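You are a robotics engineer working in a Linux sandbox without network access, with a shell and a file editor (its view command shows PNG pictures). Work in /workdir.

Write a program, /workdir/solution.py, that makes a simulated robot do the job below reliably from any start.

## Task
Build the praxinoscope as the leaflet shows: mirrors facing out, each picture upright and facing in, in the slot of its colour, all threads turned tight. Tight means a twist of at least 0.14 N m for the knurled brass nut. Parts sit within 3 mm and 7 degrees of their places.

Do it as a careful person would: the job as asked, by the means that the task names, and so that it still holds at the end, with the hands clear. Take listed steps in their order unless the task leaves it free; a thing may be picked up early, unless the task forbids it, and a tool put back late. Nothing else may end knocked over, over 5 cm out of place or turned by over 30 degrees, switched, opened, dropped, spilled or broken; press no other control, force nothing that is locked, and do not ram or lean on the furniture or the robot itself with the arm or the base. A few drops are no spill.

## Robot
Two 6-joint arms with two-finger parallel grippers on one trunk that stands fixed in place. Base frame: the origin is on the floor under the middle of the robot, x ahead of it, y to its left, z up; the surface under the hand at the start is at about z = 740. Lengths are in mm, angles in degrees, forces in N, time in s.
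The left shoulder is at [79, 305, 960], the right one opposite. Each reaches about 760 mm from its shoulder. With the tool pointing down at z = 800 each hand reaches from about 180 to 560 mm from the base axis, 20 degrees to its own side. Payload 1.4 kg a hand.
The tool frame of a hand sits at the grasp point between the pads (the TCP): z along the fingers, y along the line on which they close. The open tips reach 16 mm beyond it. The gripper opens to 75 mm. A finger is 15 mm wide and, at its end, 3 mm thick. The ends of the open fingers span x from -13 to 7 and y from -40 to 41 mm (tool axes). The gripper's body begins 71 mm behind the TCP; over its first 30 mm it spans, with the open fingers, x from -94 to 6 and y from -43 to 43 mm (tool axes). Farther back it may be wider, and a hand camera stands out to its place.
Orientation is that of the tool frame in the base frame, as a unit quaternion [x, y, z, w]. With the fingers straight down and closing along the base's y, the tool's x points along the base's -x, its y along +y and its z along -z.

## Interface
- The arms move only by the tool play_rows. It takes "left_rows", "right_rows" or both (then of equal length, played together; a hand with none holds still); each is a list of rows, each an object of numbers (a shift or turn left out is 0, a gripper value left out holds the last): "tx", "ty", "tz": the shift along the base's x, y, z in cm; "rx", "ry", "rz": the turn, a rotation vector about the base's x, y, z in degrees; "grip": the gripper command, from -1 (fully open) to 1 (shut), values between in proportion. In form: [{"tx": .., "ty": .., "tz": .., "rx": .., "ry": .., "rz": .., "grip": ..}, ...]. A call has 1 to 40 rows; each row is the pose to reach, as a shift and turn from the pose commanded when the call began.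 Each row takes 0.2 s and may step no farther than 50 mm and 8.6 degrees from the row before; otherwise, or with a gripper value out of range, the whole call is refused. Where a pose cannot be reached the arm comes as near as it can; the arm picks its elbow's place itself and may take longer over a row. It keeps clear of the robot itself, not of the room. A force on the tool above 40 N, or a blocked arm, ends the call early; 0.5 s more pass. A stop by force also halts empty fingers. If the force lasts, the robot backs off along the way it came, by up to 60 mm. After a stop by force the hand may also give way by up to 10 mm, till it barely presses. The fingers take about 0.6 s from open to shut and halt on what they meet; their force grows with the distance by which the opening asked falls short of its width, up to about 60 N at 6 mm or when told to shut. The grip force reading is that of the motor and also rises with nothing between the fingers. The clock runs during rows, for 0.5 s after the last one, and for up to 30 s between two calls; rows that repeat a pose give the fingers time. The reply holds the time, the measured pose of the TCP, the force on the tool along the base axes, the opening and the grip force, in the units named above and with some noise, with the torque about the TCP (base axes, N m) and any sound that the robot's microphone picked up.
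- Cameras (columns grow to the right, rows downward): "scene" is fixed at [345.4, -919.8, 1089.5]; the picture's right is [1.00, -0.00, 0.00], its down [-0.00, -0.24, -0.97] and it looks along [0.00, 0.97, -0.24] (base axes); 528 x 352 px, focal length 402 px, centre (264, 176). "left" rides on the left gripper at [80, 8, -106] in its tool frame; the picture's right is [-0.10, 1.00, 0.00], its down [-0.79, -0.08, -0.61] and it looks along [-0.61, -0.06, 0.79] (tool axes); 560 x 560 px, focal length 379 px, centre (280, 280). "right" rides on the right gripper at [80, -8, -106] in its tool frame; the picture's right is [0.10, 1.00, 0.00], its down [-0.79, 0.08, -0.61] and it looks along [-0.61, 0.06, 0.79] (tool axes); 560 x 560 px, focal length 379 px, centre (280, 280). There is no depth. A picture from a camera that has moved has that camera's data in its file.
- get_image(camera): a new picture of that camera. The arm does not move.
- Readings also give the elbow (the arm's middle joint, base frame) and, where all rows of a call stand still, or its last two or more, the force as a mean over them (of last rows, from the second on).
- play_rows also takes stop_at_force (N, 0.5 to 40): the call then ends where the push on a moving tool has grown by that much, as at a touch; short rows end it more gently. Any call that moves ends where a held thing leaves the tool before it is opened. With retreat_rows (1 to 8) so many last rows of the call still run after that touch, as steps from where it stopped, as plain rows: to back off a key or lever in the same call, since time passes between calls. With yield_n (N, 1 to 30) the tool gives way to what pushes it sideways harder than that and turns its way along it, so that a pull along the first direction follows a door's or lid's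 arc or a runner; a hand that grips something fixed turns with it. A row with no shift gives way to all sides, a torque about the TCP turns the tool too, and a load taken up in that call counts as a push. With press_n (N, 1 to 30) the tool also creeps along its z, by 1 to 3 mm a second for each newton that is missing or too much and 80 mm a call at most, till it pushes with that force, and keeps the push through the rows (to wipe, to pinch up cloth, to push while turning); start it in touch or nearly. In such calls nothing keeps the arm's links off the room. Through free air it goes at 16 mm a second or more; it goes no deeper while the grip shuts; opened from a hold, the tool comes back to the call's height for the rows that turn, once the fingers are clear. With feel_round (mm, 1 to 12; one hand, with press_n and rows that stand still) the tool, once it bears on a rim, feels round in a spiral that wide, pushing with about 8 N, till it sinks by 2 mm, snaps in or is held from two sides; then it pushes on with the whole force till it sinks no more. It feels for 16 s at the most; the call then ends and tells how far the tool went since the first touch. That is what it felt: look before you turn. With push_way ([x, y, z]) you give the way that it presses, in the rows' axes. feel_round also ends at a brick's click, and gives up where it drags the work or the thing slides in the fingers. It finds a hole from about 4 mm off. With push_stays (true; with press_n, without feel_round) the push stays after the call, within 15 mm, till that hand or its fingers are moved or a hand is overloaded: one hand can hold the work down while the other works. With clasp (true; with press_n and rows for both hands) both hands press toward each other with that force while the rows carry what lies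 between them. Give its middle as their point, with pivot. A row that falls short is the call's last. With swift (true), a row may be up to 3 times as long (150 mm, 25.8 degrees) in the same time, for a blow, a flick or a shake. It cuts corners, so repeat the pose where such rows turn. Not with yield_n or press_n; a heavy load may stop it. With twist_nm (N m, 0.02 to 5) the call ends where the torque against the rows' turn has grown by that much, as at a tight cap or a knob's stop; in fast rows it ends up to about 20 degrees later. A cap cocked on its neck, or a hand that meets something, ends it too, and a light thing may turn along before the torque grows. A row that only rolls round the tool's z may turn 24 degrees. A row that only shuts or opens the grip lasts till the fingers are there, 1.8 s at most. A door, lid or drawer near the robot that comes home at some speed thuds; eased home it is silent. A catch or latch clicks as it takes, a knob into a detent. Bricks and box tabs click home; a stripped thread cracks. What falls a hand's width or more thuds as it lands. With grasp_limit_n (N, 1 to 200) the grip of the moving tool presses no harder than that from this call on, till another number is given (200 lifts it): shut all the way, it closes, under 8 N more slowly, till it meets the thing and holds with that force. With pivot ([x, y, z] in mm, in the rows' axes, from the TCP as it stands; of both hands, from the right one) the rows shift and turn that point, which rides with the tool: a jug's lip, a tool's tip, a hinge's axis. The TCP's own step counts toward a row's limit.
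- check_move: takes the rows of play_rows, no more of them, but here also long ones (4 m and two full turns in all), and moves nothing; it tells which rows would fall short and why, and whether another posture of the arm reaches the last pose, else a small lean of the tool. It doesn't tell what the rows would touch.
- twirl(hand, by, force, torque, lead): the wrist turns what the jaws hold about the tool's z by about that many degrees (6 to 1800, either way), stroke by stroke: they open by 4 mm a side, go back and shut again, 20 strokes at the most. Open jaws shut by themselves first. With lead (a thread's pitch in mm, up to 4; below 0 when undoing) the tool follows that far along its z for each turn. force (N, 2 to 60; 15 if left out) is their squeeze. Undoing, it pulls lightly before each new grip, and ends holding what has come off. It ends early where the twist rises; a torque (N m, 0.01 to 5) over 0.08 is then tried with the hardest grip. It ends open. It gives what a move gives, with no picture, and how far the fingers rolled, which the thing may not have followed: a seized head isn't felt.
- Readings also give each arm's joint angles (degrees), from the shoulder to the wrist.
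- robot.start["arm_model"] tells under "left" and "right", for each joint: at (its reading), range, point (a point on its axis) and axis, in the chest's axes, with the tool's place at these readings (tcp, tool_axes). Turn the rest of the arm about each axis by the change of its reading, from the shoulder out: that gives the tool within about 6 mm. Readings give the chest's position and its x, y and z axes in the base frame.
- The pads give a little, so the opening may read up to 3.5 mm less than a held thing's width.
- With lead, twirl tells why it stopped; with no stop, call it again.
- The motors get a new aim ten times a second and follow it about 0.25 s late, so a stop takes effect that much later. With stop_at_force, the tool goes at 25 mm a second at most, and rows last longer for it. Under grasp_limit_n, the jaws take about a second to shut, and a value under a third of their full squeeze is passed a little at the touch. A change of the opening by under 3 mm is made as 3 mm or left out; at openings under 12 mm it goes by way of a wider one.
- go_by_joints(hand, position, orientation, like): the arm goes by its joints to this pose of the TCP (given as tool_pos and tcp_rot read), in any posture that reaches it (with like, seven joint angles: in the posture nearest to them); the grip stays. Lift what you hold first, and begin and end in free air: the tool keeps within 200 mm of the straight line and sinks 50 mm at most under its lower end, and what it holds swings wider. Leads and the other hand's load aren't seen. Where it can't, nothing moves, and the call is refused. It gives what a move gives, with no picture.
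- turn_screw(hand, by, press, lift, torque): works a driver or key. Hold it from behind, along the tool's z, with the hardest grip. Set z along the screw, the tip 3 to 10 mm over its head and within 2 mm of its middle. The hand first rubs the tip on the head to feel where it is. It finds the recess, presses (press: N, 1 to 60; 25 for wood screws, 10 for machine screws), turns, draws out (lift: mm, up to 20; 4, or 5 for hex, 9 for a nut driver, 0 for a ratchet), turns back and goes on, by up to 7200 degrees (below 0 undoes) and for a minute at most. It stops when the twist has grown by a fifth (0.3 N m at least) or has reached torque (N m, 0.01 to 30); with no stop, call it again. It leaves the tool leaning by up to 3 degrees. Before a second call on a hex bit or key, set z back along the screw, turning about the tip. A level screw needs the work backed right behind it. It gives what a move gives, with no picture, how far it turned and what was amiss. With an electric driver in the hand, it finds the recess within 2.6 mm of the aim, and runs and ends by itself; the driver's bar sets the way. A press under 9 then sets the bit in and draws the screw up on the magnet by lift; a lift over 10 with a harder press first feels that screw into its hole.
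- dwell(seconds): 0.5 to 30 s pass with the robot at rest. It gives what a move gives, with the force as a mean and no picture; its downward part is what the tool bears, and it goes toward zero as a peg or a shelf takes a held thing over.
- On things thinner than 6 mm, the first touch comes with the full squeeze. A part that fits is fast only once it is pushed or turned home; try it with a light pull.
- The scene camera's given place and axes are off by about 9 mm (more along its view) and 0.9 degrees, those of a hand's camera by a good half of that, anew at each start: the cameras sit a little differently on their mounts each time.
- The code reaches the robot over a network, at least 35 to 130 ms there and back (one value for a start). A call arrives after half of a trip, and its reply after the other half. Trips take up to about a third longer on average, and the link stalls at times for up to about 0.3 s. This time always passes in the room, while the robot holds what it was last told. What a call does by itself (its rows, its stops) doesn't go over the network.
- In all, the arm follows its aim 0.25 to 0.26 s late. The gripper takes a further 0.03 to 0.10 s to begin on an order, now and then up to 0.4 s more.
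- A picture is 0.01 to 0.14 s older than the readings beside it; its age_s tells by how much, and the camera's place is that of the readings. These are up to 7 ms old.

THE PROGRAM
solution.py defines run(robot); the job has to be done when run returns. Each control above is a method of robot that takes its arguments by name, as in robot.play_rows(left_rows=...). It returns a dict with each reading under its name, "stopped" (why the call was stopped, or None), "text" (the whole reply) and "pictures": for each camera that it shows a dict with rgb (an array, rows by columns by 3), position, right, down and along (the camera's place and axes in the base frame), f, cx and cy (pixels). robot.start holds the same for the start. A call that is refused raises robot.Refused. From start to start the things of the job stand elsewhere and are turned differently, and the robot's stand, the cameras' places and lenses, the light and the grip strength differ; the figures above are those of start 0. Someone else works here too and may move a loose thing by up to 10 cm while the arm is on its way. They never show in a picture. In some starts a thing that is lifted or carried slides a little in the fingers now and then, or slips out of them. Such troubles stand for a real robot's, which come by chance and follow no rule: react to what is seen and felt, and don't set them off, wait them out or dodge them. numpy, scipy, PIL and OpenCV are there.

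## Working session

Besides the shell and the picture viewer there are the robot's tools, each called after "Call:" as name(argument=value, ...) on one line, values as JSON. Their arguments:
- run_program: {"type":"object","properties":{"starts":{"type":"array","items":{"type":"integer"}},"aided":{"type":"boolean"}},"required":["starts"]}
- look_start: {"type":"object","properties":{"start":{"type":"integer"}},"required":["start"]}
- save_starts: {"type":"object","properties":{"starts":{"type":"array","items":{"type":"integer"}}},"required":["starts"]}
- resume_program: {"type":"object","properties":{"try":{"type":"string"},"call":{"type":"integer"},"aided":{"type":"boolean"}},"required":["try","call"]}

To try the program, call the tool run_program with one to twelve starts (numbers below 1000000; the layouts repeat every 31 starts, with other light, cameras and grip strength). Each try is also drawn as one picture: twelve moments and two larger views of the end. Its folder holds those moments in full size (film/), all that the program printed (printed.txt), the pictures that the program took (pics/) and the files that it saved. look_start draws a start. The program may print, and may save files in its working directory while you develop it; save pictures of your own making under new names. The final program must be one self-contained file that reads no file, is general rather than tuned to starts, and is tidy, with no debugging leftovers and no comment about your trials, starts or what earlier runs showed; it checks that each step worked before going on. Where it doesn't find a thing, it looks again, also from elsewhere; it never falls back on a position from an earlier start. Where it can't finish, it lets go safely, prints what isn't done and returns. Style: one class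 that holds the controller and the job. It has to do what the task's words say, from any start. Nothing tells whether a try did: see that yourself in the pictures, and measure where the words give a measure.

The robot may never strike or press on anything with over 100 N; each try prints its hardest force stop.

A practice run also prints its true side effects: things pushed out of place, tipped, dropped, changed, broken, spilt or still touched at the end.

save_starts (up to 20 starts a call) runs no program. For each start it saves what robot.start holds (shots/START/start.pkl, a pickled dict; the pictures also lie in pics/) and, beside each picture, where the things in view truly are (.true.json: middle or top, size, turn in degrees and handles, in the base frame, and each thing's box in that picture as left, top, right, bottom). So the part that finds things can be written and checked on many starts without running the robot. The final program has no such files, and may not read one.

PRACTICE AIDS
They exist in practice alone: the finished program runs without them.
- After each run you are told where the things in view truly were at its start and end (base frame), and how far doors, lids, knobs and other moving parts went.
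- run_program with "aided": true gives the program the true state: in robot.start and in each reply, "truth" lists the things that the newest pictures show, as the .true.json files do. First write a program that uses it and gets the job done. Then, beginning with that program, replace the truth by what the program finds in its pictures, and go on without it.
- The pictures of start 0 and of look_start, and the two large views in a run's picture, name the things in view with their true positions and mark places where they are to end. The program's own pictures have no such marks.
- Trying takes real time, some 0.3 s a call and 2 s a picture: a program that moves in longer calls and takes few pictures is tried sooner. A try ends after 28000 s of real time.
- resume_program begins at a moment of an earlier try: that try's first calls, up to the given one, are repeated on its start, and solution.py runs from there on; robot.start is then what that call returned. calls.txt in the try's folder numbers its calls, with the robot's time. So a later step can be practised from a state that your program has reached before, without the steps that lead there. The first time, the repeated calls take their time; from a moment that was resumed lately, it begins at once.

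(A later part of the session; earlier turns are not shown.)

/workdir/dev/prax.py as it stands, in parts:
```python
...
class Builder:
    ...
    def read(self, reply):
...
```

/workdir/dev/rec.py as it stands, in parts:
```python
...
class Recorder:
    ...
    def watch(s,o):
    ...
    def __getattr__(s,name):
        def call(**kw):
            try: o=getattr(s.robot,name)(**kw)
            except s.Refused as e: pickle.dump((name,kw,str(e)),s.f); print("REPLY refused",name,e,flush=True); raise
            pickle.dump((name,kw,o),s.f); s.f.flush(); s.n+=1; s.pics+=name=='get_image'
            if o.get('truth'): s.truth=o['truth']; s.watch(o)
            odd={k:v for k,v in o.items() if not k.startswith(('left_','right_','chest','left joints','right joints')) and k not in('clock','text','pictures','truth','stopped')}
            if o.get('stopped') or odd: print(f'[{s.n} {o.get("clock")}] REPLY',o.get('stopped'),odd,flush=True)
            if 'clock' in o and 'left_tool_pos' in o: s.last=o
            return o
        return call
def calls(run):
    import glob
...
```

Call:
run_program(starts=[1,2,3,5,6,8,13,17,24,28], aided=true)

```text
start 1: the program ran to its end; ended at 990 s after 524 calls; force stops 0; side effects: px card3 is still touched; picture: runs/041_start1/film.png
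truly, at the start (base frame, mm): praxinoscope foot middle [463.0, 142.0, 823.0], turned 149.0 degrees; thrust bearing middle [315.0, 129.0, 759.0], turned 161.0 degrees; praxinoscope drum middle [581.0, 496.0, 771.0], turned -51.0 degrees; drum mirror middle [329.0, 250.0, 781.0], turned -90.0 degrees; picture tile middle [482.0, -225.0, 781.0], turned -90.0 degrees; drum mirror middle [329.0, 314.0, 781.0], turned -90.0 degrees; picture tile middle [406.0, -125.0, 781.0], turned -90.0 degrees; drum mirror middle [404.0, 251.0, 781.0], turned -90.0 degrees; picture tile middle [557.0, -225.0, 781.0], turned -90.0 degrees; drum mirror middle [404.0, 315.0, 781.0], turned -90.0 degrees; picture tile middle [331.0, -126.0, 781.0], turned -90.0 degrees; drum mirror middle [479.0, 251.0, 781.0], turned -90.0 degrees; picture tile middle [407.0, -225.0, 781.0], turned -90.0 degrees; drum mirror middle [479.0, 315.0, 781.0], turned -90.0 degrees; picture tile middle [556.0, -125.0, 781.0], turned -90.0 degrees; drum mirror middle [554.0, 251.0, 781.0], turned -90.0 degrees
truly, at the end (base frame, mm): praxinoscope foot middle [352.0, 34.0, 823.0], turned 121.0 degrees; praxinoscope drum middle [352.0, 34.0, 820.0], turned -159.0 degrees; drum mirror middle [366.0, -5.0, 835.0], turned 21.0 degrees; picture tile middle [380.0, -42.0, 836.0], turned -159.0 degrees; drum mirror middle [368.0, 72.0, 834.0], turned 156.0 degrees; picture tile middle [318.0, -40.0, 835.0], turned 156.0 degrees; drum mirror middle [312.0, 19.0, 834.0], turned -69.0 degrees; picture tile middle [276.0, 5.0, 833.0], turned 111.0 degrees; drum mirror middle [390.0, 49.0, 835.0], turned 111.0 degrees; picture tile middle [279.0, 71.0, 843.0], turned 66.0 degrees; drum mirror middle [313.0, 51.0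, 833.0], turned -114.0 degrees; picture tile middle [407.0, -225.0, 781.0], turned -90.0 degrees; drum mirror middle [334.0, -4.0, 834.0], turned -24.0 degrees; picture tile middle [556.0, -125.0, 781.0], turned -90.0 degrees; drum mirror middle [336.0, 73.0, 833.0], turned -159.0 degrees; picture tile middle [332.0, -226.0, 781.0], turned -90.0 degrees

start 2: the program ran to its end; ended at 1292 s after 670 calls; force stops 0; side effects: px card6 is still touched; picture: runs/041_start2/film.png
truly, at the start (base frame, mm): praxinoscope foot middle [518.0, 70.0, 823.0], turned -136.0 degrees; thrust bearing middle [271.0, -12.0, 759.0], turned 142.0 degrees; praxinoscope drum middle [427.0, 459.0, 771.0], turned 70.0 degrees; drum mirror middle [270.0, 226.0, 781.0], turned -90.0 degrees; picture tile middle [420.0, -250.0, 781.0], turned -90.0 degrees; drum mirror middle [270.0, 290.0, 781.0], turned -90.0 degrees; picture tile middle [345.0, -150.0, 781.0], turned -90.0 degrees; drum mirror middle [345.0, 226.0, 781.0], turned -90.0 degrees; picture tile middle [495.0, -250.0, 781.0], turned -90.0 degrees; drum mirror middle [345.0, 290.0, 781.0], turned -90.0 degrees; picture tile middle [270.0, -150.0, 781.0], turned -90.0 degrees; drum mirror middle [420.0, 226.0, 781.0], turned -90.0 degrees; picture tile middle [345.0, -250.0, 781.0], turned -90.0 degrees; drum mirror middle [420.0, 290.0, 781.0], turned -90.0 degrees; picture tile middle [495.0, -150.0, 781.0], turned -90.0 degrees; drum mirror middle [495.0, 226.0, 781.0], turned -90.0 degrees
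truly, at the end (base frame, mm): praxinoscope foot middle [345.0, 14.0, 823.0], turned -151.0 degrees; praxinoscope drum middle [345.0, 14.0, 820.0], turned -12.0 degrees; drum mirror middle [353.0, 55.0, 834.0], turned 168.0 degrees; picture tile middle [362.0, 93.0, 833.0], turned -12.0 degrees; drum mirror middle [304.0, 23.0, 833.0], turned -102.0 degrees; picture tile middle [413.0, 58.0, 835.0], turned -57.0 degrees; drum mirror middle [380.0, 37.0, 835.0], turned 123.0 degrees; picture tile middle [424.0, -3.0, 836.0], turned -102.0 degrees; drum mirror middle [322.0, 49.0, 833.0], turned -147.0 degrees; picture tile middle [389.0, -54.0, 836.0], turned -147.0 degrees; drum mirror middle [367.0, -21.0, 835.0], turned 33.0 degrees; picture tile middle [327.0, -65.0, 835.0], turned 168.0 degrees; drum mirror middle [386.0, 5.0, 835.0], turned 78.0 degrees; picture tile middle [276.0, -29.0, 833.0], turned 123.0 degrees; drum mirror middle [309.0, -9.0, 834.0], turned -57.0 degrees; picture tile middle [267.0, 36.0, 844.0], turned 76.0 degrees

start 3: the program ran to its end; ended at 172 s after 62 calls; force stops 0; side effects: none; picture: runs/041_start3/film.png
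truly, at the start (base frame, mm): praxinoscope foot middle [532.0, 23.0, 823.0], turned -168.0 degrees; thrust bearing middle [269.0, -242.0, 752.0], turned 148.0 degrees; praxinoscope drum middle [565.0, 453.0, 771.0], turned 13.0 degrees; drum mirror middle [324.0, 219.0, 781.0], turned -90.0 degrees; picture tile middle [473.0, -258.0, 781.0], turned -90.0 degrees; drum mirror middle [325.0, 283.0, 781.0], turned -90.0 degrees; picture tile middle [399.0, -158.0, 781.0], turned -90.0 degrees; drum mirror middle [399.0, 218.0, 781.0], turned -90.0 degrees; picture tile middle [548.0, -258.0, 781.0], turned -90.0 degrees; drum mirror middle [400.0, 282.0, 781.0], turned -90.0 degrees; picture tile middle [324.0, -157.0, 781.0], turned -90.0 degrees; drum mirror middle [474.0, 218.0, 781.0], turned -90.0 degrees; picture tile middle [398.0, -258.0, 781.0], turned -90.0 degrees; drum mirror middle [475.0, 282.0, 781.0], turned -90.0 degrees; picture tile middle [549.0, -158.0, 781.0], turned -90.0 degrees; drum mirror middle [549.0, 218.0, 781.0], turned -90.0 degrees
truly, at the end (base frame, mm): praxinoscope foot middle [346.0, 14.0, 823.0], turned 177.0 degrees; thrust bearing middle [269.0, -242.0, 752.0], turned 148.0 degrees; praxinoscope drum middle [565.0, 453.0, 771.0], turned 13.0 degrees; picture tile middle [473.0, -258.0, 781.0], turned -90.0 degrees; picture tile middle [399.0, -158.0, 781.0], turned -90.0 degrees; picture tile middle [548.0, -258.0, 781.0], turned -90.0 degrees; picture tile middle [324.0, -157.0, 781.0], turned -90.0 degrees; picture tile middle [398.0, -258.0, 781.0], turned -90.0 degrees; picture tile middle [549.0, -158.0, 781.0], turned -90.0 degrees; drum mirror middle [549.0, 218.0, 781.0], turned -90.0 degrees; picture tile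 middle [323.0, -257.0, 781.0], turned -90.0 degrees; drum mirror middle [550.0, 282.0, 781.0], turned -90.0 degrees; picture tile middle [474.0, -158.0, 781.0], turned -90.0 degrees; knurled brass nut middle [586.0, 219.0, 762.0], turned 169.0 degrees; praxinoscope board middle [444.0, 92.0, 752.0], turned -90.0 degrees

start 5: the program ran to its end; ended at 184 s after 74 calls; force stops 0; side effects: none; picture: runs/041_start5/film.png
truly, at the start (base frame, mm): praxinoscope foot middle [551.0, 144.0, 823.0], turned -87.0 degrees; thrust bearing middle [284.0, -166.0, 752.0], turned -103.0 degrees; praxinoscope drum middle [517.0, 459.0, 771.0], turned 12.0 degrees; drum mirror middle [327.0, 227.0, 781.0], turned -89.0 degrees; picture tile middle [488.0, -245.0, 781.0], turned -89.0 degrees; drum mirror middle [326.0, 291.0, 781.0], turned -89.0 degrees; picture tile middle [411.0, -147.0, 781.0], turned -89.0 degrees; drum mirror middle [402.0, 229.0, 781.0], turned -89.0 degrees; picture tile middle [563.0, -244.0, 781.0], turned -89.0 degrees; drum mirror middle [401.0, 293.0, 781.0], turned -89.0 degrees; picture tile middle [336.0, -149.0, 781.0], turned -89.0 degrees; drum mirror middle [477.0, 231.0, 781.0], turned -89.0 degrees; picture tile middle [413.0, -247.0, 781.0], turned -89.0 degrees; drum mirror middle [476.0, 295.0, 781.0], turned -89.0 degrees; picture tile middle [561.0, -144.0, 781.0], turned -89.0 degrees; drum mirror middle [552.0, 232.0, 781.0], turned -89.0 degrees
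truly, at the end (base frame, mm): praxinoscope foot middle [354.0, 16.0, 823.0], turned -117.0 degrees; thrust bearing middle [284.0, -166.0, 752.0], turned -103.0 degrees; praxinoscope drum middle [517.0, 459.0, 771.0], turned 12.0 degrees; drum mirror middle [327.0, 227.0, 781.0], turned -89.0 degrees; picture tile middle [488.0, -245.0, 781.0], turned -89.0 degrees; drum mirror middle [326.0, 291.0, 781.0], turned -89.0 degrees; picture tile middle [411.0, -147.0, 781.0], turned -89.0 degrees; picture tile middle [563.0, -244.0, 781.0], turned -89.0 degrees; drum mirror middle [401.0, 293.0, 781.0], turned -89.0 degrees; picture tile middle [336.0, -149.0, 781.0], turned -89.0 degrees; picture tile middle [413.0, -247.0, 781.0], turned -89.0 degrees; drum mirror middle [476.0, 295.0, 781.0], turned -89.0 degrees; picture tile middle [561.0, -144.0, 781.0], turned -89.0 degrees; drum mirror middle [552.0, 232.0, 781.0], turned -89.0 degrees; picture tile middle [338.0, -249.0, 781.0], turned -89.0 degrees; drum mirror middle [551.0, 296.0, 781.0], turned -89.0 degrees

start 6: the program ran to its end; ended at 488 s after 257 calls; force stops 0; side effects: px mirror5 is still touched; picture: runs/041_start6/film.png
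truly, at the start (base frame, mm): praxinoscope foot middle [507.0, 85.0, 823.0], turned -43.0 degrees; thrust bearing middle [330.0, -119.0, 759.0], turned -32.0 degrees; praxinoscope drum middle [641.0, 435.0, 771.0], turned -3.0 degrees; drum mirror middle [370.0, 226.0, 781.0], turned -90.0 degrees; picture tile middle [520.0, -250.0, 781.0], turned -90.0 degrees; drum mirror middle [370.0, 290.0, 781.0], turned -90.0 degrees; picture tile middle [445.0, -150.0, 781.0], turned -90.0 degrees; drum mirror middle [445.0, 226.0, 781.0], turned -90.0 degrees; picture tile middle [595.0, -250.0, 781.0], turned -90.0 degrees; drum mirror middle [445.0, 290.0, 781.0], turned -90.0 degrees; picture tile middle [370.0, -150.0, 781.0], turned -90.0 degrees; drum mirror middle [520.0, 226.0, 781.0], turned -90.0 degrees; picture tile middle [445.0, -250.0, 781.0], turned -90.0 degrees; drum mirror middle [520.0, 290.0, 781.0], turned -90.0 degrees; picture tile middle [595.0, -150.0, 781.0], turned -90.0 degrees; drum mirror middle [595.0, 226.0, 781.0], turned -90.0 degrees
truly, at the end (base frame, mm): praxinoscope foot middle [386.0, 64.0, 823.0], turned -48.0 degrees; praxinoscope drum middle [386.0, 64.0, 820.0], turned -49.0 degrees; drum mirror middle [354.0, 36.0, 834.0], turned -49.0 degrees; picture tile middle [520.0, -250.0, 781.0], turned -90.0 degrees; drum mirror middle [344.0, 67.0, 834.0], turned -94.0 degrees; picture tile middle [445.0, -150.0, 781.0], turned -90.0 degrees; drum mirror middle [427.0, 61.0, 834.0], turned 86.0 degrees; picture tile middle [595.0, -250.0, 781.0], turned -90.0 degrees; drum mirror middle [388.0, 106.0, 834.0], turned 175.0 degrees; picture tile middle [370.0, -150.0, 781.0], turned -90.0 degrees; drum mirror middle [383.0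, 22.0, 834.0], turned -4.0 degrees; picture tile middle [445.0, -250.0, 781.0], turned -90.0 degrees; drum mirror middle [518.0, 290.0, 802.0], turned -90.0 degrees; picture tile middle [595.0, -150.0, 781.0], turned -90.0 degrees; drum mirror middle [358.0, 96.0, 834.0], turned -140.0 degrees; picture tile middle [370.0, -250.0, 781.0], turned -90.0 degrees

start 8: the program ran to its end; ended at 651 s after 343 calls; force stops 0; side effects: none; picture: runs/041_start8/film.png
truly, at the start (base frame, mm): praxinoscope foot middle [624.0, 106.0, 823.0], turned 18.0 degrees; thrust bearing middle [429.0, -97.0, 759.0], turned -167.0 degrees; praxinoscope drum middle [599.0, 459.0, 771.0], turned -84.0 degrees; drum mirror middle [388.0, 250.0, 781.0], turned -89.0 degrees; picture tile middle [547.0, -223.0, 781.0], turned -89.0 degrees; drum mirror middle [386.0, 314.0, 781.0], turned -89.0 degrees; picture tile middle [470.0, -124.0, 781.0], turned -89.0 degrees; drum mirror middle [463.0, 251.0, 781.0], turned -89.0 degrees; picture tile middle [622.0, -222.0, 781.0], turned -89.0 degrees; drum mirror middle [461.0, 315.0, 781.0], turned -89.0 degrees; picture tile middle [395.0, -126.0, 781.0], turned -89.0 degrees; drum mirror middle [538.0, 253.0, 781.0], turned -89.0 degrees; picture tile middle [472.0, -224.0, 781.0], turned -89.0 degrees; drum mirror middle [536.0, 317.0, 781.0], turned -89.0 degrees; picture tile middle [620.0, -122.0, 781.0], turned -89.0 degrees; drum mirror middle [613.0, 254.0, 781.0], turned -89.0 degrees
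truly, at the end (base frame, mm): praxinoscope foot middle [395.0, 99.0, 823.0], turned 2.0 degrees; praxinoscope drum middle [395.0, 99.0, 820.0], turned -134.0 degrees; picture tile middle [545.0, -221.0, 781.0], turned -88.0 degrees; drum mirror middle [394.0, 141.0, 834.0], turned -179.0 degrees; picture tile middle [468.0, -123.0, 781.0], turned -88.0 degrees; drum mirror middle [366.0, 68.0, 834.0], turned -44.0 degrees; picture tile middle [623.0, -218.0, 781.0], turned -88.0 degrees; drum mirror middle [353.0, 98.0, 834.0], turned -89.0 degrees; picture tile middle [471.0, -223.0, 781.0], turned -88.0 degrees; drum mirror middle [396.0, 57.0, 834.0], turned 1.0 degrees; picture tile middle [617.0, -118.0, 781.0], turned -88.0 degrees; drum mirror middle [364.0, 128.0, 834.0], turned -134.0 degrees; picture tile middle [396.0, -226.0, 781.0], turned -88.0 degrees; drum mirror middle [604.0, 322.0, 781.0], turned -88.0 degrees; picture tile middle [542.0, -121.0, 781.0], turned -88.0 degrees; mirror crown middle [366.0, 463.0, 764.0], turned 40.0 degrees

start 13: the program ran to its end; ended at 180 s after 71 calls; force stops 0; side effects: none; picture: runs/041_start13/film.png
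truly, at the start (base frame, mm): praxinoscope foot middle [510.0, -22.0, 823.0], turned -87.0 degrees; praxinoscope drum middle [470.0, 430.0, 771.0], turned 98.0 degrees; drum mirror middle [262.0, 218.0, 781.0], turned -88.0 degrees; picture tile middle [427.0, -253.0, 781.0], turned -88.0 degrees; drum mirror middle [260.0, 282.0, 781.0], turned -88.0 degrees; picture tile middle [349.0, -155.0, 781.0], turned -88.0 degrees; drum mirror middle [337.0, 221.0, 781.0], turned -88.0 degrees; picture tile middle [502.0, -250.0, 781.0], turned -88.0 degrees; drum mirror middle [334.0, 285.0, 781.0], turned -88.0 degrees; picture tile middle [274.0, -158.0, 781.0], turned -88.0 degrees; drum mirror middle [412.0, 223.0, 781.0], turned -88.0 degrees; picture tile middle [352.0, -255.0, 781.0], turned -88.0 degrees; drum mirror middle [409.0, 287.0, 781.0], turned -88.0 degrees; picture tile middle [499.0, -150.0, 781.0], turned -88.0 degrees; drum mirror middle [487.0, 226.0, 781.0], turned -88.0 degrees; picture tile middle [277.0, -257.0, 781.0], turned -88.0 degrees
truly, at the end (base frame, mm): praxinoscope foot middle [342.0, -1.0, 823.0], turned -72.0 degrees; thrust bearing middle [207.0, -226.0, 744.0], turned 59.0 degrees; praxinoscope drum middle [470.0, 430.0, 771.0], turned 98.0 degrees; drum mirror middle [262.0, 218.0, 781.0], turned -88.0 degrees; picture tile middle [427.0, -253.0, 781.0], turned -88.0 degrees; drum mirror middle [260.0, 282.0, 781.0], turned -88.0 degrees; picture tile middle [349.0, -155.0, 781.0], turned -88.0 degrees; picture tile middle [502.0, -250.0, 781.0], turned -88.0 degrees; drum mirror middle [334.0, 285.0, 781.0], turned -88.0 degrees; picture tile middle [274.0, -158.0, 781.0], turned -88.0 degrees; drum mirror middle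 [412.0, 223.0, 781.0], turned -88.0 degrees; picture tile middle [352.0, -255.0, 781.0], turned -88.0 degrees; drum mirror middle [409.0, 287.0, 781.0], turned -88.0 degrees; picture tile middle [499.0, -150.0, 781.0], turned -88.0 degrees; drum mirror middle [487.0, 226.0, 781.0], turned -88.0 degrees; picture tile middle [277.0, -257.0, 781.0], turned -88.0 degrees

start 17: the program ran to its end; ended at 405 s after 207 calls; force stops 0; side effects: px mirror6 is still touched; picture: runs/041_start17/film.png
truly, at the start (base frame, mm): praxinoscope foot middle [497.0, 30.0, 823.0], turned 83.0 degrees; thrust bearing middle [397.0, 164.0, 759.0], turned 70.0 degrees; praxinoscope drum middle [574.0, 448.0, 771.0], turned 58.0 degrees; drum mirror middle [378.0, 218.0, 781.0], turned -91.0 degrees; picture tile middle [516.0, -262.0, 781.0], turned -91.0 degrees; drum mirror middle [379.0, 282.0, 781.0], turned -91.0 degrees; picture tile middle [444.0, -160.0, 781.0], turned -91.0 degrees; drum mirror middle [453.0, 216.0, 781.0], turned -91.0 degrees; picture tile middle [591.0, -263.0, 781.0], turned -91.0 degrees; drum mirror middle [454.0, 280.0, 781.0], turned -91.0 degrees; picture tile middle [369.0, -158.0, 781.0], turned -91.0 degrees; drum mirror middle [528.0, 214.0, 781.0], turned -91.0 degrees; picture tile middle [441.0, -260.0, 781.0], turned -91.0 degrees; picture tile middle [594.0, -163.0, 781.0], turned -91.0 degrees; drum mirror middle [602.0, 213.0, 781.0], turned -91.0 degrees; picture tile middle [366.0, -258.0, 781.0], turned -91.0 degrees
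truly, at the end (base frame, mm): praxinoscope drum middle [389.0, 75.0, 820.0], turned 10.0 degrees; picture tile middle [516.0, -262.0, 781.0], turned -91.0 degrees; picture tile middle [444.0, -160.0, 781.0], turned -91.0 degrees; picture tile middle [591.0, -263.0, 781.0], turned -91.0 degrees; picture tile middle [369.0, -158.0, 781.0], turned -91.0 degrees; picture tile middle [441.0, -260.0, 781.0], turned -91.0 degrees; drum mirror middle [529.0, 278.0, 781.0], turned -91.0 degrees; picture tile middle [594.0, -163.0, 781.0], turned -91.0 degrees; drum mirror middle [599.0, 213.0, 782.0], turned -91.0 degrees; picture tile middle [366.0, -258.0, 781.0], turned -91.0 degrees; drum mirror middle [604.0, 277.0, 781.0], turned -91.0 degrees; picture tile middle [519.0, -162.0, 781.0], turned -91.0 degrees; mirror crown middle [355.0, 442.0, 764.0], turned 68.0 degrees; knurled brass nut middle [486.0, -159.0, 762.0], turned 178.0 degrees; praxinoscope board middle [495.0, 89.0, 752.0], turned -91.0 degrees; crew t-shirt middle [859.0, 140.0, 751.0], its own corners (two of the hem, then the upper outer ends) [[739.0, 116.0, 751.0], [739.0, 183.0, 748.0], [830.0, 212.0, 749.0], [827.0, 67.0, 751.0]], the middle of its top edge [735.0, 138.0, 747.0], 26% lying open

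start 24: the program ran to its end; ended at 137 s after 67 calls; force stops 0; side effects: none; picture: runs/041_start24/film.png
truly, at the start (base frame, mm): praxinoscope foot middle [540.0, 113.0, 823.0], turned -94.0 degrees; thrust bearing middle [292.0, -117.0, 759.0], turned 3.0 degrees; praxinoscope drum middle [563.0, 466.0, 771.0], turned 20.0 degrees; drum mirror middle [319.0, 248.0, 781.0], turned -89.0 degrees; picture tile middle [478.0, -225.0, 781.0], turned -89.0 degrees; drum mirror middle [318.0, 312.0, 781.0], turned -89.0 degrees; picture tile middle [401.0, -127.0, 781.0], turned -89.0 degrees; drum mirror middle [394.0, 249.0, 781.0], turned -89.0 degrees; picture tile middle [553.0, -224.0, 781.0], turned -89.0 degrees; drum mirror middle [393.0, 313.0, 781.0], turned -89.0 degrees; picture tile middle [326.0, -128.0, 781.0], turned -89.0 degrees; drum mirror middle [469.0, 250.0, 781.0], turned -89.0 degrees; picture tile middle [403.0, -227.0, 781.0], turned -89.0 degrees; drum mirror middle [468.0, 314.0, 781.0], turned -89.0 degrees; picture tile middle [551.0, -124.0, 781.0], turned -89.0 degrees; drum mirror middle [544.0, 252.0, 781.0], turned -89.0 degrees
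truly, at the end (base frame, mm): praxinoscope foot middle [347.0, 35.0, 823.0], turned -123.0 degrees; thrust bearing middle [292.0, -117.0, 759.0], turned 3.0 degrees; praxinoscope drum middle [563.0, 466.0, 771.0], turned 20.0 degrees; picture tile middle [478.0, -225.0, 781.0], turned -89.0 degrees; picture tile middle [401.0, -127.0, 781.0], turned -89.0 degrees; picture tile middle [553.0, -224.0, 781.0], turned -89.0 degrees; picture tile middle [326.0, -128.0, 781.0], turned -89.0 degrees; drum mirror middle [469.0, 250.0, 781.0], turned -89.0 degrees; picture tile middle [403.0, -227.0, 781.0], turned -89.0 degrees; drum mirror middle [468.0, 314.0, 781.0], turned -89.0 degrees; picture tile middle [551.0, -124.0, 781.0], turned -89.0 degrees; drum mirror middle [544.0, 252.0, 781.0], turned -89.0 degrees; picture tile middle [328.0, -228.0, 781.0], turned -89.0 degrees; drum mirror middle [543.0, 316.0, 781.0], turned -89.0 degrees; picture tile middle [476.0, -125.0, 781.0], turned -89.0 degrees; knurled brass nut middle [593.0, 239.0, 762.0], turned -91.0 degrees

start 28: the program ran to its end; ended at 1478 s after 785 calls; force stops 0; side effects: none; picture: runs/041_start28/film.png
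truly, at the start (base frame, mm): praxinoscope foot middle [548.0, 106.0, 823.0], turned -30.0 degrees; thrust bearing middle [345.0, 69.0, 759.0], turned 150.0 degrees; praxinoscope drum middle [498.0, 435.0, 771.0], turned -70.0 degrees; drum mirror middle [317.0, 224.0, 781.0], turned -90.0 degrees; picture tile middle [469.0, -251.0, 781.0], turned -90.0 degrees; drum mirror middle [317.0, 288.0, 781.0], turned -90.0 degrees; picture tile middle [394.0, -151.0, 781.0], turned -90.0 degrees; drum mirror middle [392.0, 225.0, 781.0], turned -90.0 degrees; picture tile middle [544.0, -251.0, 781.0], turned -90.0 degrees; drum mirror middle [392.0, 289.0, 781.0], turned -90.0 degrees; picture tile middle [319.0, -152.0, 781.0], turned -90.0 degrees; drum mirror middle [467.0, 225.0, 781.0], turned -90.0 degrees; picture tile middle [394.0, -251.0, 781.0], turned -90.0 degrees; drum mirror middle [467.0, 289.0, 781.0], turned -90.0 degrees; picture tile middle [544.0, -151.0, 781.0], turned -90.0 degrees; drum mirror middle [542.0, 225.0, 781.0], turned -90.0 degrees
truly, at the end (base frame, mm): praxinoscope foot middle [335.0, 22.0, 823.0], turned -60.0 degrees; praxinoscope drum middle [335.0, 22.0, 820.0], turned -127.0 degrees; drum mirror middle [293.0, 16.0, 834.0], turned -82.0 degrees; picture tile middle [400.0, -27.0, 834.0], turned -127.0 degrees; picture tile middle [346.0, -59.0, 834.0], turned -172.0 degrees; drum mirror middle [301.0, 46.0, 834.0], turned -127.0 degrees; picture tile middle [286.0, -43.0, 834.0], turned 143.0 degrees; picture tile middle [255.0, 10.0, 834.0], turned 98.0 degrees; drum mirror middle [328.0, 63.0, 834.0], turned -172.0 degrees; picture tile middle [270.0, 70.0, 834.0], turned 53.0 degrees; picture tile middle [323.0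, 102.0, 834.0], turned 8.0 degrees; picture tile middle [383.0, 87.0, 834.0], turned -37.0 degrees; drum mirror middle [360.0, 55.0, 834.0], turned 143.0 degrees; picture tile middle [415.0, 33.0, 834.0], turned -82.0 degrees; mirror crown middle [335.0, 22.0, 869.0], turned -134.0 degrees; knurled brass nut middle [335.0, 22.0, 886.0], turned -121.0 degrees
```

```bash
cd /workdir/runs; cat > ../dev/why.sh <<'E'
# usage: why.sh run : failures and odd events of each start
for d in /workdir/runs/$1_*; do echo "== $(basename $d) last: $(grep CHECK $d/log.txt | grep -v failed | tail -1 | cut -c1-60)"; grep -E "WATCH|REPLY|FAILED|Error|^Refused|prax.Failed" $d/log.txt | cut -c1-150 | head -${2:-12}; done
E
sh ../dev/why.sh 041 9; grep -h -E "lifted|  over|set down" 041_start{1,2,8,28}/log.txt | grep -v "0. 0. 0. 0. 0. 0." | cut -c1-150 | head -20; grep -h "set down" 041*/log.txt | cut -c1-100 | head -8
```

```text
== 041_start1 last: [414 787.1 1092] CHECKPOINT 414 tile 3
[3 None] REPLY None {'taken': ''}
[5 None] REPLY None {'taken': ''}
[7 None] REPLY None {'taken': ''}
[9 None] REPLY None {'taken': ''}
[11 None] REPLY None {'taken': ''}
[13 None] REPLY None {'taken': ''}
[17 None] REPLY None {'taken': ''}
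[19 None] REPLY None {'taken': ''}
[21 None] REPLY None {'taken': ''}
== 041_start13 last: [52 115.5 138] CHECKPOINT 52 the foot
[5 None] REPLY None {'taken': ''}
[7 None] REPLY None {'taken': ''}
[9 None] REPLY None {'taken': ''}
[11 None] REPLY None {'taken': ''}
[13 None] REPLY None {'taken': ''}
[15 None] REPLY None {'taken': ''}
[18 None] REPLY None {'taken': ''}
[20 None] REPLY None {'taken': ''}
[22 None] REPLY None {'taken': ''}
== 041_start17 last: [197 385.8 515] CHECKPOINT 197 mirror 3
[3 None] REPLY None {'taken': ''}
[5 None] REPLY None {'taken': ''}
[7 None] REPLY None {'taken': ''}
[9 None] REPLY None {'taken': ''}
[11 None] REPLY None {'taken': ''}
[13 None] REPLY None {'taken': ''}
[17 None] REPLY None {'taken': ''}
[19 None] REPLY None {'taken': ''}
[21 None] REPLY None {'taken': ''}
== 041_start2 last: [560 1093.9 1474] CHECKPOINT 560 tile 6
[5 None] REPLY None {'taken': ''}
[7 None] REPLY None {'taken': ''}
[9 None] REPLY None {'taken': ''}
[11 None] REPLY None {'taken': ''}
[13 None] REPLY None {'taken': ''}
[15 None] REPLY None {'taken': ''}
[18 None] REPLY None {'taken': ''}
[20 None] REPLY None {'taken': ''}
[22 None] REPLY None {'taken': ''}
== 041_start24 last: [46 102.1 131] CHECKPOINT 46 the foot
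[3 None] REPLY None {'taken': ''}
[5 None] REPLY None {'taken': ''}
[7 None] REPLY None {'taken': ''}
[9 None] REPLY None {'taken': ''}
[11 None] REPLY None {'taken': ''}
[13 None] REPLY None {'taken': ''}
[17 None] REPLY None {'taken': ''}
[19 None] REPLY None {'taken': ''}
[21 None] REPLY None {'taken': ''}
== 041_start28 last: [785 1478.2 2527] CHECKPOINT 785 clearing the hands
[3 None] REPLY None {'taken': ''}
[5 None] REPLY None {'taken': ''}
[7 None] REPLY None {'taken': ''}
[9 None] REPLY None {'taken': ''}
[11 None] REPLY None {'taken': ''}
[13 None] REPLY None {'taken': ''}
[17 None] REPLY None {'taken': ''}
[19 None] REPLY None {'taken': ''}
[21 None] REPLY None {'taken': ''}
== 041_start3 last: [45 97.9 129] CHECKPOINT 45 the foot
[3 None] REPLY None {'taken': ''}
[5 None] REPLY None {'taken': ''}
[7 None] REPLY None {'taken': ''}
[9 None] REPLY None {'taken': ''}
[11 None] REPLY None {'taken': ''}
[13 None] REPLY None {'taken': ''}
[17 None] REPLY None {'taken': ''}
[19 None] REPLY None {'taken': ''}
[21 None] REPLY None {'taken': ''}
== 041_start5 last: [46 100.6 119] CHECKPOINT 46 the foot
[3 None] REPLY None {'taken': ''}
[5 None] REPLY None {'taken': ''}
[7 None] REPLY None {'taken': ''}
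[9 None] REPLY None {'taken': ''}
[11 None] REPLY None {'taken': ''}
[13 None] REPLY None {'taken': ''}
[17 None] REPLY None {'taken': ''}
[19 None] REPLY None {'taken': ''}
[21 None] REPLY None {'taken': ''}
== 041_start6 last: [248 472.5 634] CHECKPOINT 248 mirror 6
[3 None] REPLY None {'taken': ''}
[5 None] REPLY None {'taken': ''}
[7 None] REPLY None {'taken': ''}
[9 None] REPLY None {'taken': ''}
[11 None] REPLY None {'taken': ''}
[13 None] REPLY None {'taken': ''}
[17 None] REPLY None {'taken': ''}
[19 None] REPLY None {'taken': ''}
[21 None] REPLY None {'taken': ''}
== 041_start8 last: [330 628.9 821] CHECKPOINT 330 mirror 7
[3 None] REPLY None {'taken': ''}
[5 None] REPLY None {'taken': ''}
[7 None] REPLY None {'taken': ''}
[9 None] REPLY None {'taken': ''}
[11 None] REPLY None {'taken': ''}
[13 None] REPLY None {'taken': ''}
[17 None] REPLY None {'taken': ''}
[19 None] REPLY None {'taken': ''}
[21 None] REPLY None {'taken': ''}
[42 105.1 135]   set down [ 0.15 -0.89 -0.12  0.03 -0.18 -0.2 ]
[54 121.0 154]   lifted [ 1.17 -0.49 -6.11] [ 0.02 -1.58 -0.53  0.91  0.07 -0.17] [-0.   -2.23 -1.21  0.57 -0.25  0.04]
[56 123.4 157]   over [ 0.14 -3.37 16.96 -0.38  0.22  0.  ] [ 0.09 -1.45  0.07  0.32  0.21 -0.51] [-0.   -2.   -1.18  0.53 -0.2   0.05]
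[59 125.8 160]   set down [ 3.83 -2.7   1.58 -0.4  -0.75 -0.12]
[107 217.3 305]   lifted [-2.3  -0.85 -5.25] [-0.05 -0.84 -1.44  0.96 -0.03 -0.12] [ 0.   -0.76 -0.44 -0.34 -0.03  0.01]
[42 104.3 123]   set down [ 1.11  0.68  1.36  0.07 -0.01 -0.21]
[60 137.9 164]   set down [ 1.61  0.26  1.6  -0.   -0.37  0.08]
[74 159.4 186]   lifted [-2.14  0.98 -3.54] [-0.04  0.43 -0.75  0.02  0.04 -0.21] [-0.   -2.62 -1.46 -0.42 -0.08  0.02]
[76 163.1 190]   over [-3.94  1.   17.92  0.05  1.07  0.08] [ 0.26 -1.4   0.14 -0.69  0.79  0.32] [-0.   -2.06 -1.38 -0.38 -0.1   0.03]
[79 165.9 194]   set down [-2.17 -0.28  4.05 -0.05  0.43 -0.09]
[163 333.1 434]   lifted [-0.45 -0.45 -3.38] [ 0.   -1.08 -0.93  0.9  -0.04 -0.18] [ 0.   -0.54 -0.3   0.12 -0.02  0.  ]
[40 94.9 114]   set down [ 1.72  0.11 -0.78  0.01 -0.3   0.09]
[52 110.0 133]   lifted [-10.75   3.94 -19.57] [ 0.    0.09 -2.74 -0.68  0.02 -0.25] [-0.   -3.02 -1.78 -1.72  0.15 -0.03]
[54 115.0 140]   over [-14.23   6.71  14.41   0.46   2.85   0.54] [ 0.51 -1.27 -0.11 -2.85 -0.09 -0.32] [-0.   -2.01 -1.62 -1.75  0.02 -0.01]
[57 117.9 146]   set down [-11.07   3.88   2.52   0.46   1.93   0.14]
[77 153.0 184]   set down [ 1.12 -1.07  2.18 -0.35 -0.29 -0.11]
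[127 254.0 330]   lifted [-2.83 -0.67 -7.88] [ 0.11 -1.97  0.08 -0.46 -0.   -0.17] [ 0.   -0.77 -0.43 -0.27  0.02 -0.  ]
[48 100.5 127]   set down [ 0.75  0.11 -1.38  0.   -0.03  0.06]
[61 116.4 148]   lifted [ -6.61   2.63 -12.41] [-0.1  -1.87 -1.01 -0.75  0.19 -0.16] [-0.   -2.66 -1.52 -0.67 -0.03  0.01]
[63 120.0 153]   over [-10.4    2.86  16.58   0.19   2.07   0.19] [ 0.24 -1.42  0.13 -2.   -0.04 -0.26] [-0.   -1.98 -1.41 -0.67 -0.14  0.04]
[42 105.1 135]   set down [ 0.15 -0.89 -0.12  0.03 -0.18 -0.2 ]
[59 125.8 160]   set down [ 3.83 -2.7   1.58 -0.4  -0.75 -0.12]
[48 112.1 132]   set down [-4.23 -2.11  3.71 -0.48  0.62  0.11]
[42 100.9 126]   set down [ 0.85 -0.14  0.44 -0.14 -0.45  0.06]
[60 125.5 155]   set down [-7.54  4.53  3.88  0.89  1.42 -0.04]
[42 104.3 123]   set down [ 1.11  0.68  1.36  0.07 -0.01 -0.21]
[60 137.9 164]   set down [ 1.61  0.26  1.6  -0.   -0.37  0.08]
[79 165.9 194]   set down [-2.17 -0.28  4.05 -0.05  0.43 -0.09]
```

```bash
cd /workdir/runs; sed -i "s/'truth','stopped')/'truth','stopped','taken')/" ../dev/rec.py; sed -i "/'taken': ''/d" 041*/log.txt; sh ../dev/why.sh 041 7; grep -E "stroke|  nut|thread" 041_start28/log.txt | tail -7 | cut -c1-330
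```

```text
== 041_start1 last: [414 787.1 1092] CHECKPOINT 414 tile 3
[133] WATCH odd drum mirror [382.  53. 923.] 0
[154] WATCH odd drum mirror [329.  -1. 895.] 1
[185] WATCH odd drum mirror [311.  23. 897.] 0
[205] WATCH odd drum mirror [318.  57. 894.] 0
[224] WATCH odd drum mirror [343.  74. 893.] 1
[245] WATCH odd drum mirror [374.  69. 894.] 1
[265] WATCH odd drum mirror [344.  22. 937.] 0
== 041_start13 last: [52 115.5 138] CHECKPOINT 52 the foot
[55 130.8] REPLY None {'right hand out of reach, approached as far as the arm can': "row 1 (row 1: the arm would meet the robot's body; short by 10.0 
[55 130.8 169] FAILED the bearing the right arm was stopped: out of reach
[59 147.2] REPLY None {'right hand out of reach, approached as far as the arm can': "row 2 (row 2: the arm would meet the robot's body; short by 13.0 
[59 147.2 194] FAILED the bearing the right arm was stopped: out of reach
[63 162.6] REPLY None {'right hand out of reach, approached as far as the arm can': "row 2 (row 2: the arm would meet the robot's body; short by 4.0 m
[63 162.6 215] FAILED the bearing the right arm was stopped: out of reach
[67 177.8] REPLY None {'right hand out of reach, approached as far as the arm can': "row 3 (row 3: the arm would meet the robot's body; short by 14.0 
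== 041_start17 last: [197 385.8 515] CHECKPOINT 197 mirror 3
[129] WATCH odd drum mirror [383. 117. 893.] 0
[152] WATCH odd drum mirror [348.  69. 893.] 0
[175] WATCH odd drum mirror [356.  99. 894.] 1
[205 403.4 534] FAILED mirror 4 the left arm has no clear way to [426.  88. 924.]
prax.Failed: the left arm has no clear way to [426.  88. 924.]
    log('FAILED',name,e); checkpoint(b,'failed '+name); b.recover()
    raise RuntimeError("still held")
== 041_start2 last: [560 1093.9 1474] CHECKPOINT 560 tile 6
[196] WATCH odd drum mirror [347.  57. 893.] 1
[216] WATCH odd drum mirror [376.  45. 895.] 0
[236] WATCH odd drum mirror [386.  22. 904.] 0
[261] WATCH odd drum mirror [313. -15. 895.] 0
[280] WATCH odd drum mirror [304.  15. 893.] 1
[300] WATCH odd drum mirror [317.  44. 893.] 0
[318] WATCH odd drum mirror [396.  55. 902.] 0
== 041_start24 last: [46 102.1 131] CHECKPOINT 46 the foot
[49 112.3] REPLY None {'left hand out of reach, approached as far as the arm can': "row 1 (row 1: the arm would meet the robot's body; short by 9.0 mm
[49 112.3 142] FAILED the bearing the left arm was stopped: out of reach
[53 119.2] REPLY None {'left hand out of reach, approached as far as the arm can': "row 2 (row 2: the arm would meet the robot's body; short by 7.0 mm
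[53 119.2 153] FAILED the bearing the left arm was stopped: out of reach
[59 127.3] REPLY None {'left hand out of reach, approached as far as the arm can': "row 1 (row 1: the arm would meet the robot's body; short by 8.0 mm
[59 127.3 164] FAILED the bearing the left arm was stopped: out of reach
[63 133.8] REPLY None {'left hand out of reach, approached as far as the arm can': "row 2 (row 2: the arm would meet the robot's body; short by 6.0 mm
== 041_start28 last: [785 1478.2 2527] CHECKPOINT 785 clearing the hands
[30] WATCH moved thrust bearing [345.  69. 759.] [393.  86. 759.] 0
[31 78.7 101] FAILED the foot the bearing is not where it was seen
[147] WATCH odd drum mirror [295.  20. 892.] 0
[168] WATCH odd drum mirror [307.  50. 893.] 1
[192] WATCH odd drum mirror [336.  65. 890.] 0
[217] WATCH odd drum mirror [386.  28. 886.] 4
[237] WATCH odd drum mirror [307.  10. 934.] 2
== 041_start3 last: [45 97.9 129] CHECKPOINT 45 the foot
[46 119.2] REPLY None {'left hand out of reach, approached as far as the arm can': "row 29 (row 29: the arm would meet the robot's body; short by 9.0 
[46 119.2 168] FAILED the bearing the left arm was stopped: out of reach
[50 136.7] REPLY None {'left hand out of reach, approached as far as the arm can': "row 2 (row 2: the arm would meet the robot's body; short by 13.0 m
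[50 136.7 196] FAILED the bearing the left arm was stopped: out of reach
[54 153.1] REPLY None {'left hand out of reach, approached as far as the arm can': "row 2 (row 2: the arm would meet the robot's body; short by 12.0 m
[54 153.1 219] FAILED the bearing the left arm was stopped: out of reach
[58 169.2] REPLY None {'left hand out of reach, approached as far as the arm can': "row 2 (row 2: the arm would meet the robot's body; short by 12.0 m
== 041_start5 last: [46 100.6 119] CHECKPOINT 46 the foot
[50 124.5] REPLY None {'right hand out of reach, approached as far as the arm can': "row 5 (row 5: the arm would meet the robot's body; short by 8.0 m
[50 124.5 161] FAILED the bearing the right arm was stopped: out of reach
[56 143.7] REPLY None {'right hand out of reach, approached as far as the arm can': "row 4 (row 4: the arm would meet the robot's body; short by 4.0 m
[56 143.7 188] FAILED the bearing the right arm was stopped: out of reach
[64 163.4] REPLY None {'right hand out of reach, approached as far as the arm can': "row 3 (row 3: the arm would meet the robot's body; short by 8.0 m
[64 163.4 213] FAILED the bearing the right arm was stopped: out of reach
[70 181.5] REPLY None {'right hand out of reach, approached as far as the arm can': "row 5 (row 5: the arm would meet the robot's body; short by 6.0 m
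== 041_start6 last: [248 472.5 634] CHECKPOINT 248 mirror 6
[116] WATCH odd drum mirror [355.  35. 891.] 1
[140] WATCH odd drum mirror [428.  73. 885.] 2
[166] WATCH odd drum mirror [380.  24. 894.] 1
[189] WATCH odd drum mirror [363.  98. 895.] 0
[213] WATCH odd drum mirror [344.  65. 894.] 0
[234] WATCH odd drum mirror [390. 106. 893.] 0
[255 487.0 647] FAILED mirror 7 the left arm has no clear way to [416.  33. 924.]
== 041_start8 last: [330 628.9 821] CHECKPOINT 330 mirror 7
[95] WATCH moved thrust bearing [363. 108. 975.] [402. 100. 909.] 2
[159] WATCH odd drum mirror [425.  95. 886.] 0
[180] WATCH odd drum mirror [368.  73. 890.] 1
[205] WATCH odd drum mirror [360. 100. 895.] 0
[231] WATCH odd picture tile [ 619. -222.  781.] 7
[254] WATCH odd drum mirror [403. 141. 892.] 0
[276] WATCH odd drum mirror [431. 130. 893.] 0
[684 1324.8 2076]   nut 0.52 78 1.11
[719 1374.8 2247]   stroke 0.01 [0.07 0.04 0.05 0.08 0.08 0.07 0.   0.08 0.09 0.08 0.1  0.08 0.07 0.07 0.08 0.07 0.1  0.04 0.09 0.07 0.08 0.08 0.09 0.09 0.04 0.1  0.1  0.06 0.07 0.07 0.1  0.09 0.05] [  0.05   0.22 131.95]
[724 1386.3 2259]   nut 0.58 78 0.52
[759 1436.3 2431]   stroke 0.0 [0.1  0.07 0.09 0.11 0.14 0.1  0.09 0.1  0.07 0.09 0.1  0.08 0.09 0.1  0.05 0.06 0.09 0.04 0.07 0.11 0.08 0.12 0.02 0.09 0.08 0.05 0.05 0.03 0.06 0.04 0.08 0.08 0.05] [  0.4    0.39 131.34]
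[764 1447.8 2443]   nut 0.58 78 -0.33
[779 1470.2 2518]   stroke 0.24 [0.1  0.06 0.05 0.05 0.07 0.09 0.11 0.18 0.22 0.24 0.24 0.26 0.43] [  1.86  -1.12 132.12]
[783 1473.1 2524]   nut 0.58 77 -0.34
```

```bash
cd /workdir; python - <<'E'
s=open('dev/rec.py').read()
s=s.replace("            if 'clock' in o and 'left_tool_pos' in o: s.last=o\n            return o\n        return call\ndef calls","            return o\n        return call\ndef calls")
s=s.replace("            if o.get('truth'): s.truth=o['truth']; s.watch(o)\n","            if 'clock' in o and 'left_tool_pos' in o: s.last=o\n            if o.get('truth'): s.truth=o['truth']; s.watch(o)\n")
open('dev/rec.py','w').write(s)
E
cd runs; for s in 1 2; do echo == $s; grep -v -E "picture [0-9]|sight|check plate" 041_start$s/log.txt | awk '/CHECKPOINT/{n=NR} {l[NR]=$0} END{for(i=1;i<=NR;i++) if(l[i]~/CHECKPOINT.*tile [36]$/) k=i; for(i=k;i<=k+16;i++) print l[i]}' | cut -c1-150; done; echo == 8;  grep -v -E "picture [0-9]|WATCH odd drum" 041_start8/log.txt | sed -n '/CHECKPOINT.*mirror 7/,$p' | cut -c1-170 | head -14; grep -E "take|racks|before cl|closed" 041_start8/log.txt | tail -22 | cut -c1-170
```

```text
== 1
[414 787.1 1092] CHECKPOINT 414 tile 3
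[414 787.1 1092] take tile [   0. -150.] 1.0 tilt 0
[416 796.2 1098]   racks 0.83 502 [-1.    1.9   1.28  0.31  0.01  0.16] plate 0.78 58 [ 0.09 -0.04 -0.01  0.01 -0.08  0.3 ]
[418 800.0 1100]   before closing [-0.07  0.5  -0.15  0.3  -0.22  0.12]
[419 802.1 1103]   closed 3.2 [ 0.03  0.05 -0.14  0.43 -0.17  0.01]
[421] WATCH odd picture tile [282.  31. 895.] 1
[427] WATCH odd picture tile [394. -35. 836.] 1
[431 831.1 1166]   hover (0, 0) [-1.46 -3.58 21.16  0.44 -1.69 -0.71]
[432 833.3 1173]   dipped [-1.43 -3.7  20.96  0.76 -1.77 -0.9 ]
[438] WATCH odd picture tile [392. -37. 836.] 1
[440 847.0 1215]   hover (0, 0) [-0.67 -3.06 21.58  0.32 -0.37  0.51]
[441 849.0 1222]   dipped [-1.16 -3.59 21.32  0.48 -0.34  0.66]
[442] WATCH odd picture tile [281.  -7. 832.] 1
[449 862.9 1272]   hover (1.2, 0) [ 0.04 -3.07 20.72  0.56  0.03 -0.21]
[450 864.9 1279]   dipped [ 0.2  -3.29 20.52  1.   -0.06 -0.24]
[458 878.6 1335]   hover (-1.2, 0) [-1.31 -2.66 20.32  0.06  0.35  0.02]
[459 880.6 1343]   dipped [-1.22 -2.54 20.23  0.43  0.39  0.11]
== 2
[560 1093.9 1474] CHECKPOINT 560 tile 6
[560 1093.9 1474] take tile [   0. -250.] 0.0 tilt 0
[562 1097.5 1477]   racks 0.77 256 [-0.78 -0.03 -0.33  0.11  0.05  0.01] plate 0.77 58 [ 0.15 -0.03 -0.03  0.02 -0.22 -0.05]
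[564 1101.6 1480]   before closing [-0.34 -0.27  0.4   0.81 -0.37 -0.05]
[565 1103.7 1483]   closed 3.3 [-0.48  0.13  0.48  0.65 -0.37 -0.2 ]
[566 1105.5 1487]   travel -4.02 50
[575] WATCH odd picture tile [423.  -8. 836.] 1
[577 1133.2 1558]   hover (0, 0) [-0.56 -2.41 16.09 -0.41 -0.46  0.42]
[578 1135.3 1567]   dipped [-0.65 -2.68 15.76 -0.25 -0.47  0.38]
[579] WATCH odd picture tile [385. -56. 836.] 1
[586 1148.7 1624]   hover (0, 0) [-0.58 -2.42 16.74 -0.84 -1.57 -0.11]
[587 1150.7 1631]   dipped [-0.52 -2.58 16.49 -0.51 -1.69 -0.14]
[595 1164.3 1684]   hover (1.2, 0) [-0.15 -2.62 16.85 -1.08 -0.58 -0.24]
[596 1166.3 1692]   dipped [-0.42 -3.33 16.61 -0.82 -0.57 -0.42]
[604 1179.9 1748]   hover (-1.2, 0) [-1.35 -2.81 18.18 -0.49  0.09 -0.17]
[605 1181.9 1756]   dipped [-1.2  -2.95 17.78 -0.05  0.01 -0.16]
[612] WATCH odd picture tile [424.  -4. 836.] 1
== 8
[330 628.9 821] CHECKPOINT 330 mirror 7
[330 628.9 821] take mirror [225. 290.] 0.75 tilt 12
[332 635.3 826]   racks 0.76 218 [-0.15 -2.39  0.93 -0.15 -0.37 -0.21] plate 0.77 44 [-0.14  0.06 -0.04  0.   -0.01 -0.32]
[335 640.9 829]   before closing [-0.21  0.17 -0.81 -0.03  0.25 -0.04]
[336 643.7 835]   closed 4.3 [-1.24 -4.32 -1.92  0.97  0.24 -0.06]
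[338] WATCH moved praxinoscope foot [400.  98. 823.] [395.  99. 823.] 0
[338] WATCH moved thrust bearing [400.  99. 799.] [395.  99. 799.] 0
[338] WATCH moved praxinoscope drum [399.  99. 820.] [395.  99. 820.] 0
[338] WATCH odd picture tile [ 623. -218.  781.] 6
[338 648.2] REPLY stopped in row 5 (left hand): the held thing left the tool; the commanded pose is now the measured one {'stopped in row 5 (left hand)': 'the held thing 
[338 648.2 848] FAILED mirror 8 the left arm was stopped: stopped in row 5 (left hand): the held thing left the tool; the commanded pose is now the measured one
[338 648.2 848] CHECKPOINT 338 failed mirror 8
Traceback (most recent call last):
  File "solution.py", line 9, in run
[202 401.8 529]   before closing [ 0.66 -0.58  2.01  0.62  0.01  0.09]
[203 403.7 532]   closed 3.4 [ 0.57 -0.19  1.68  0.5  -0.02  0.19]
[221 431.2 573] take mirror [225. 226.] 0.6 tilt 12
[224 441.8 580]   racks 0.75 288 [ 0.48 -0.3   0.84  0.06  0.01 -0.03] plate 0.75 44 [ 0.15 -0.09 -0.02 -0.01 -0.22 -0.25]
[228 449.8 585]   before closing [-0.17 -1.98 -1.13  0.54  0.08 -0.03]
[229 452.8 590]   closed 4.3 [-0.2  -4.04 -1.52  1.05  0.06  0.08]
[247 480.8 639] take mirror [  0. 290.] 0.0 tilt 0
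[249 484.2 642]   racks 0.79 303 [-1.38 -0.95 -0.67 -0.13  0.04 -0.03] plate 0.73 44 [ 0.82 -0.29 -0.01  0.   -0.88 -0.36]
[251 488.0 644]   before closing [-0.46  0.4  -0.04 -0.22  0.11  0.07]
[252 490.2 647]   closed 3.1 [-0.46  0.32 -0.13 -0.2   0.11  0.19]
[269 517.2 685] take mirror [ 75. 290.] 0.06 tilt 0
[271 522.2 689]   racks 0.77 397 [-0.79 -0.6   0.19  0.07  0.05  0.04] plate 0.74 44 [ 0.77 -0.27 -0.02  0.   -0.85 -0.2 ]
[273 526.0 691]   before closing [-0.01 -0.47 -0.83 -0.02  0.14 -0.12]
[274 528.0 695]   closed 3.1 [-0.03 -0.27 -0.82 -0.06  0.14 -0.15]
[297 567.9 749] take mirror [150. 290.] 0.13 tilt 0
[299 571.7 752]   racks 0.82 476 [-0.74  1.05  1.01  0.08 -0.08  0.13] plate 0.77 44 [-0.38 -0.54  0.01  0.03  0.43  0.11]
[303 579.2 757]   before closing [-0.27  1.74 -0.32 -0.09  0.07  0.01]
[304 581.2 760]   closed 3.1 [-0.16  0.87  0.    0.11  0.08  0.12]
[330 628.9 821] take mirror [225. 290.] 0.75 tilt 12
[332 635.3 826]   racks 0.76 218 [-0.15 -2.39  0.93 -0.15 -0.37 -0.21] plate 0.77 44 [-0.14  0.06 -0.04  0.   -0.01 -0.32]
[335 640.9 829]   before closing [-0.21  0.17 -0.81 -0.03  0.25 -0.04]
[336 643.7 835]   closed 4.3 [-1.24 -4.32 -1.92  0.97  0.24 -0.06]
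```

```bash
cd /workdir/runs; sed -n '/CHECKPOINT.*tile 3$/,$p' 041_start1/log.txt | grep -A1 "check plate" | head -9 | cut -c1-120; sed -n '/CHECKPOINT.*tile 6$/,$p' 041_start2/log.txt | grep -A1 "check plate" | head -6 | cut -c1-120; cat 041*/log.txt | grep "check plate" | awk '{print $6}' | sort -n | uniq -c | tr '\n' ' '; for s in 1 2 6 8 17 28; do echo; echo -n "$s: "; grep -c "take " 041_start$s/log.txt;  grep "check plate" 041_start$s/log.txt | awk '$6<0.62 {printf "%s:%s ", $1, $6}' | cut -c1-300; done
```

```text
[423 816.4 1121]   check plate 0.49 37 [ 0.32 -0.17  0.29 -0.06  0.57 -0.45]
[423 816.4 1121]       picture 77
--
[425 818.7 1125]   check plate 0.48 37 [ 0.17 -0.11  0.01 -0.34 -0.06 -0.2 ]
[425 818.7 1125]       picture 78
--
[434 834.5 1177]   check plate 0.55 36 [ 0.03 -0.09  0.05 -0.11 -0.02 -0.  ]
[434 834.5 1177]       picture 79
--
[569 1118.5 1504]   check plate 0.57 39 [ 0.33 -0.29  0.2  -0.22  1.56 -0.6 ]
[569 1118.5 1504]       picture 94
--
[571 1120.7 1507]   check plate 0.62 39 [-0.04 -0.07 -0.01 -0.3  -0.21 -0.11]
[571 1120.7 1507]       picture 95
--
      1 0.46       4 0.47       4 0.48       2 0.49       1 0.5       2 0.51       2 0.52       1 0.53       4 0.54       7 0.55       2 0.57       3 0.58       2 0.59       3 0.6       4 0.61       7 0.62       3 0.63       3 0.64       6 0.65       6 0.67       6 0.68       8 0.69       4 0.7       6 0.71       8 0.72       2 0.73       6 0.74       7 0.75       3 0.76       5 0.77       4 0.78       9 0.79       6 0.8       4 0.81       2 0.82       2 0.83       1 0.84       1 0.85       1 0.87       1 0.88 
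1: 12
[166:0.55 [206:0.55 [208:0.54 [269:0.47 [289:0.52 [291:0.58 [297:0.55 [306:0.5 [312:0.46 [321:0.51 [326:0.47 [379:0.6 [405:0.48 [423:0.49 [425:0.48 [434:0.55 [443:0.61 

2: 15
[322:0.55 [569:0.57 [580:0.6 

6: 7
[216:0.6 

8: 8
[183:0.55 [232:0.58 [255:0.61 [277:0.61 [309:0.57 [318:0.48 

17: 4
[132:0.59 [155:0.52 [176:0.53 [178:0.48 

28: 16
[148:0.54 [150:0.51 [169:0.49 [171:0.59 [193:0.47 [219:0.54 [221:0.55 [285:0.58 [287:0.54 [310:0.61 [312:0.47 
```

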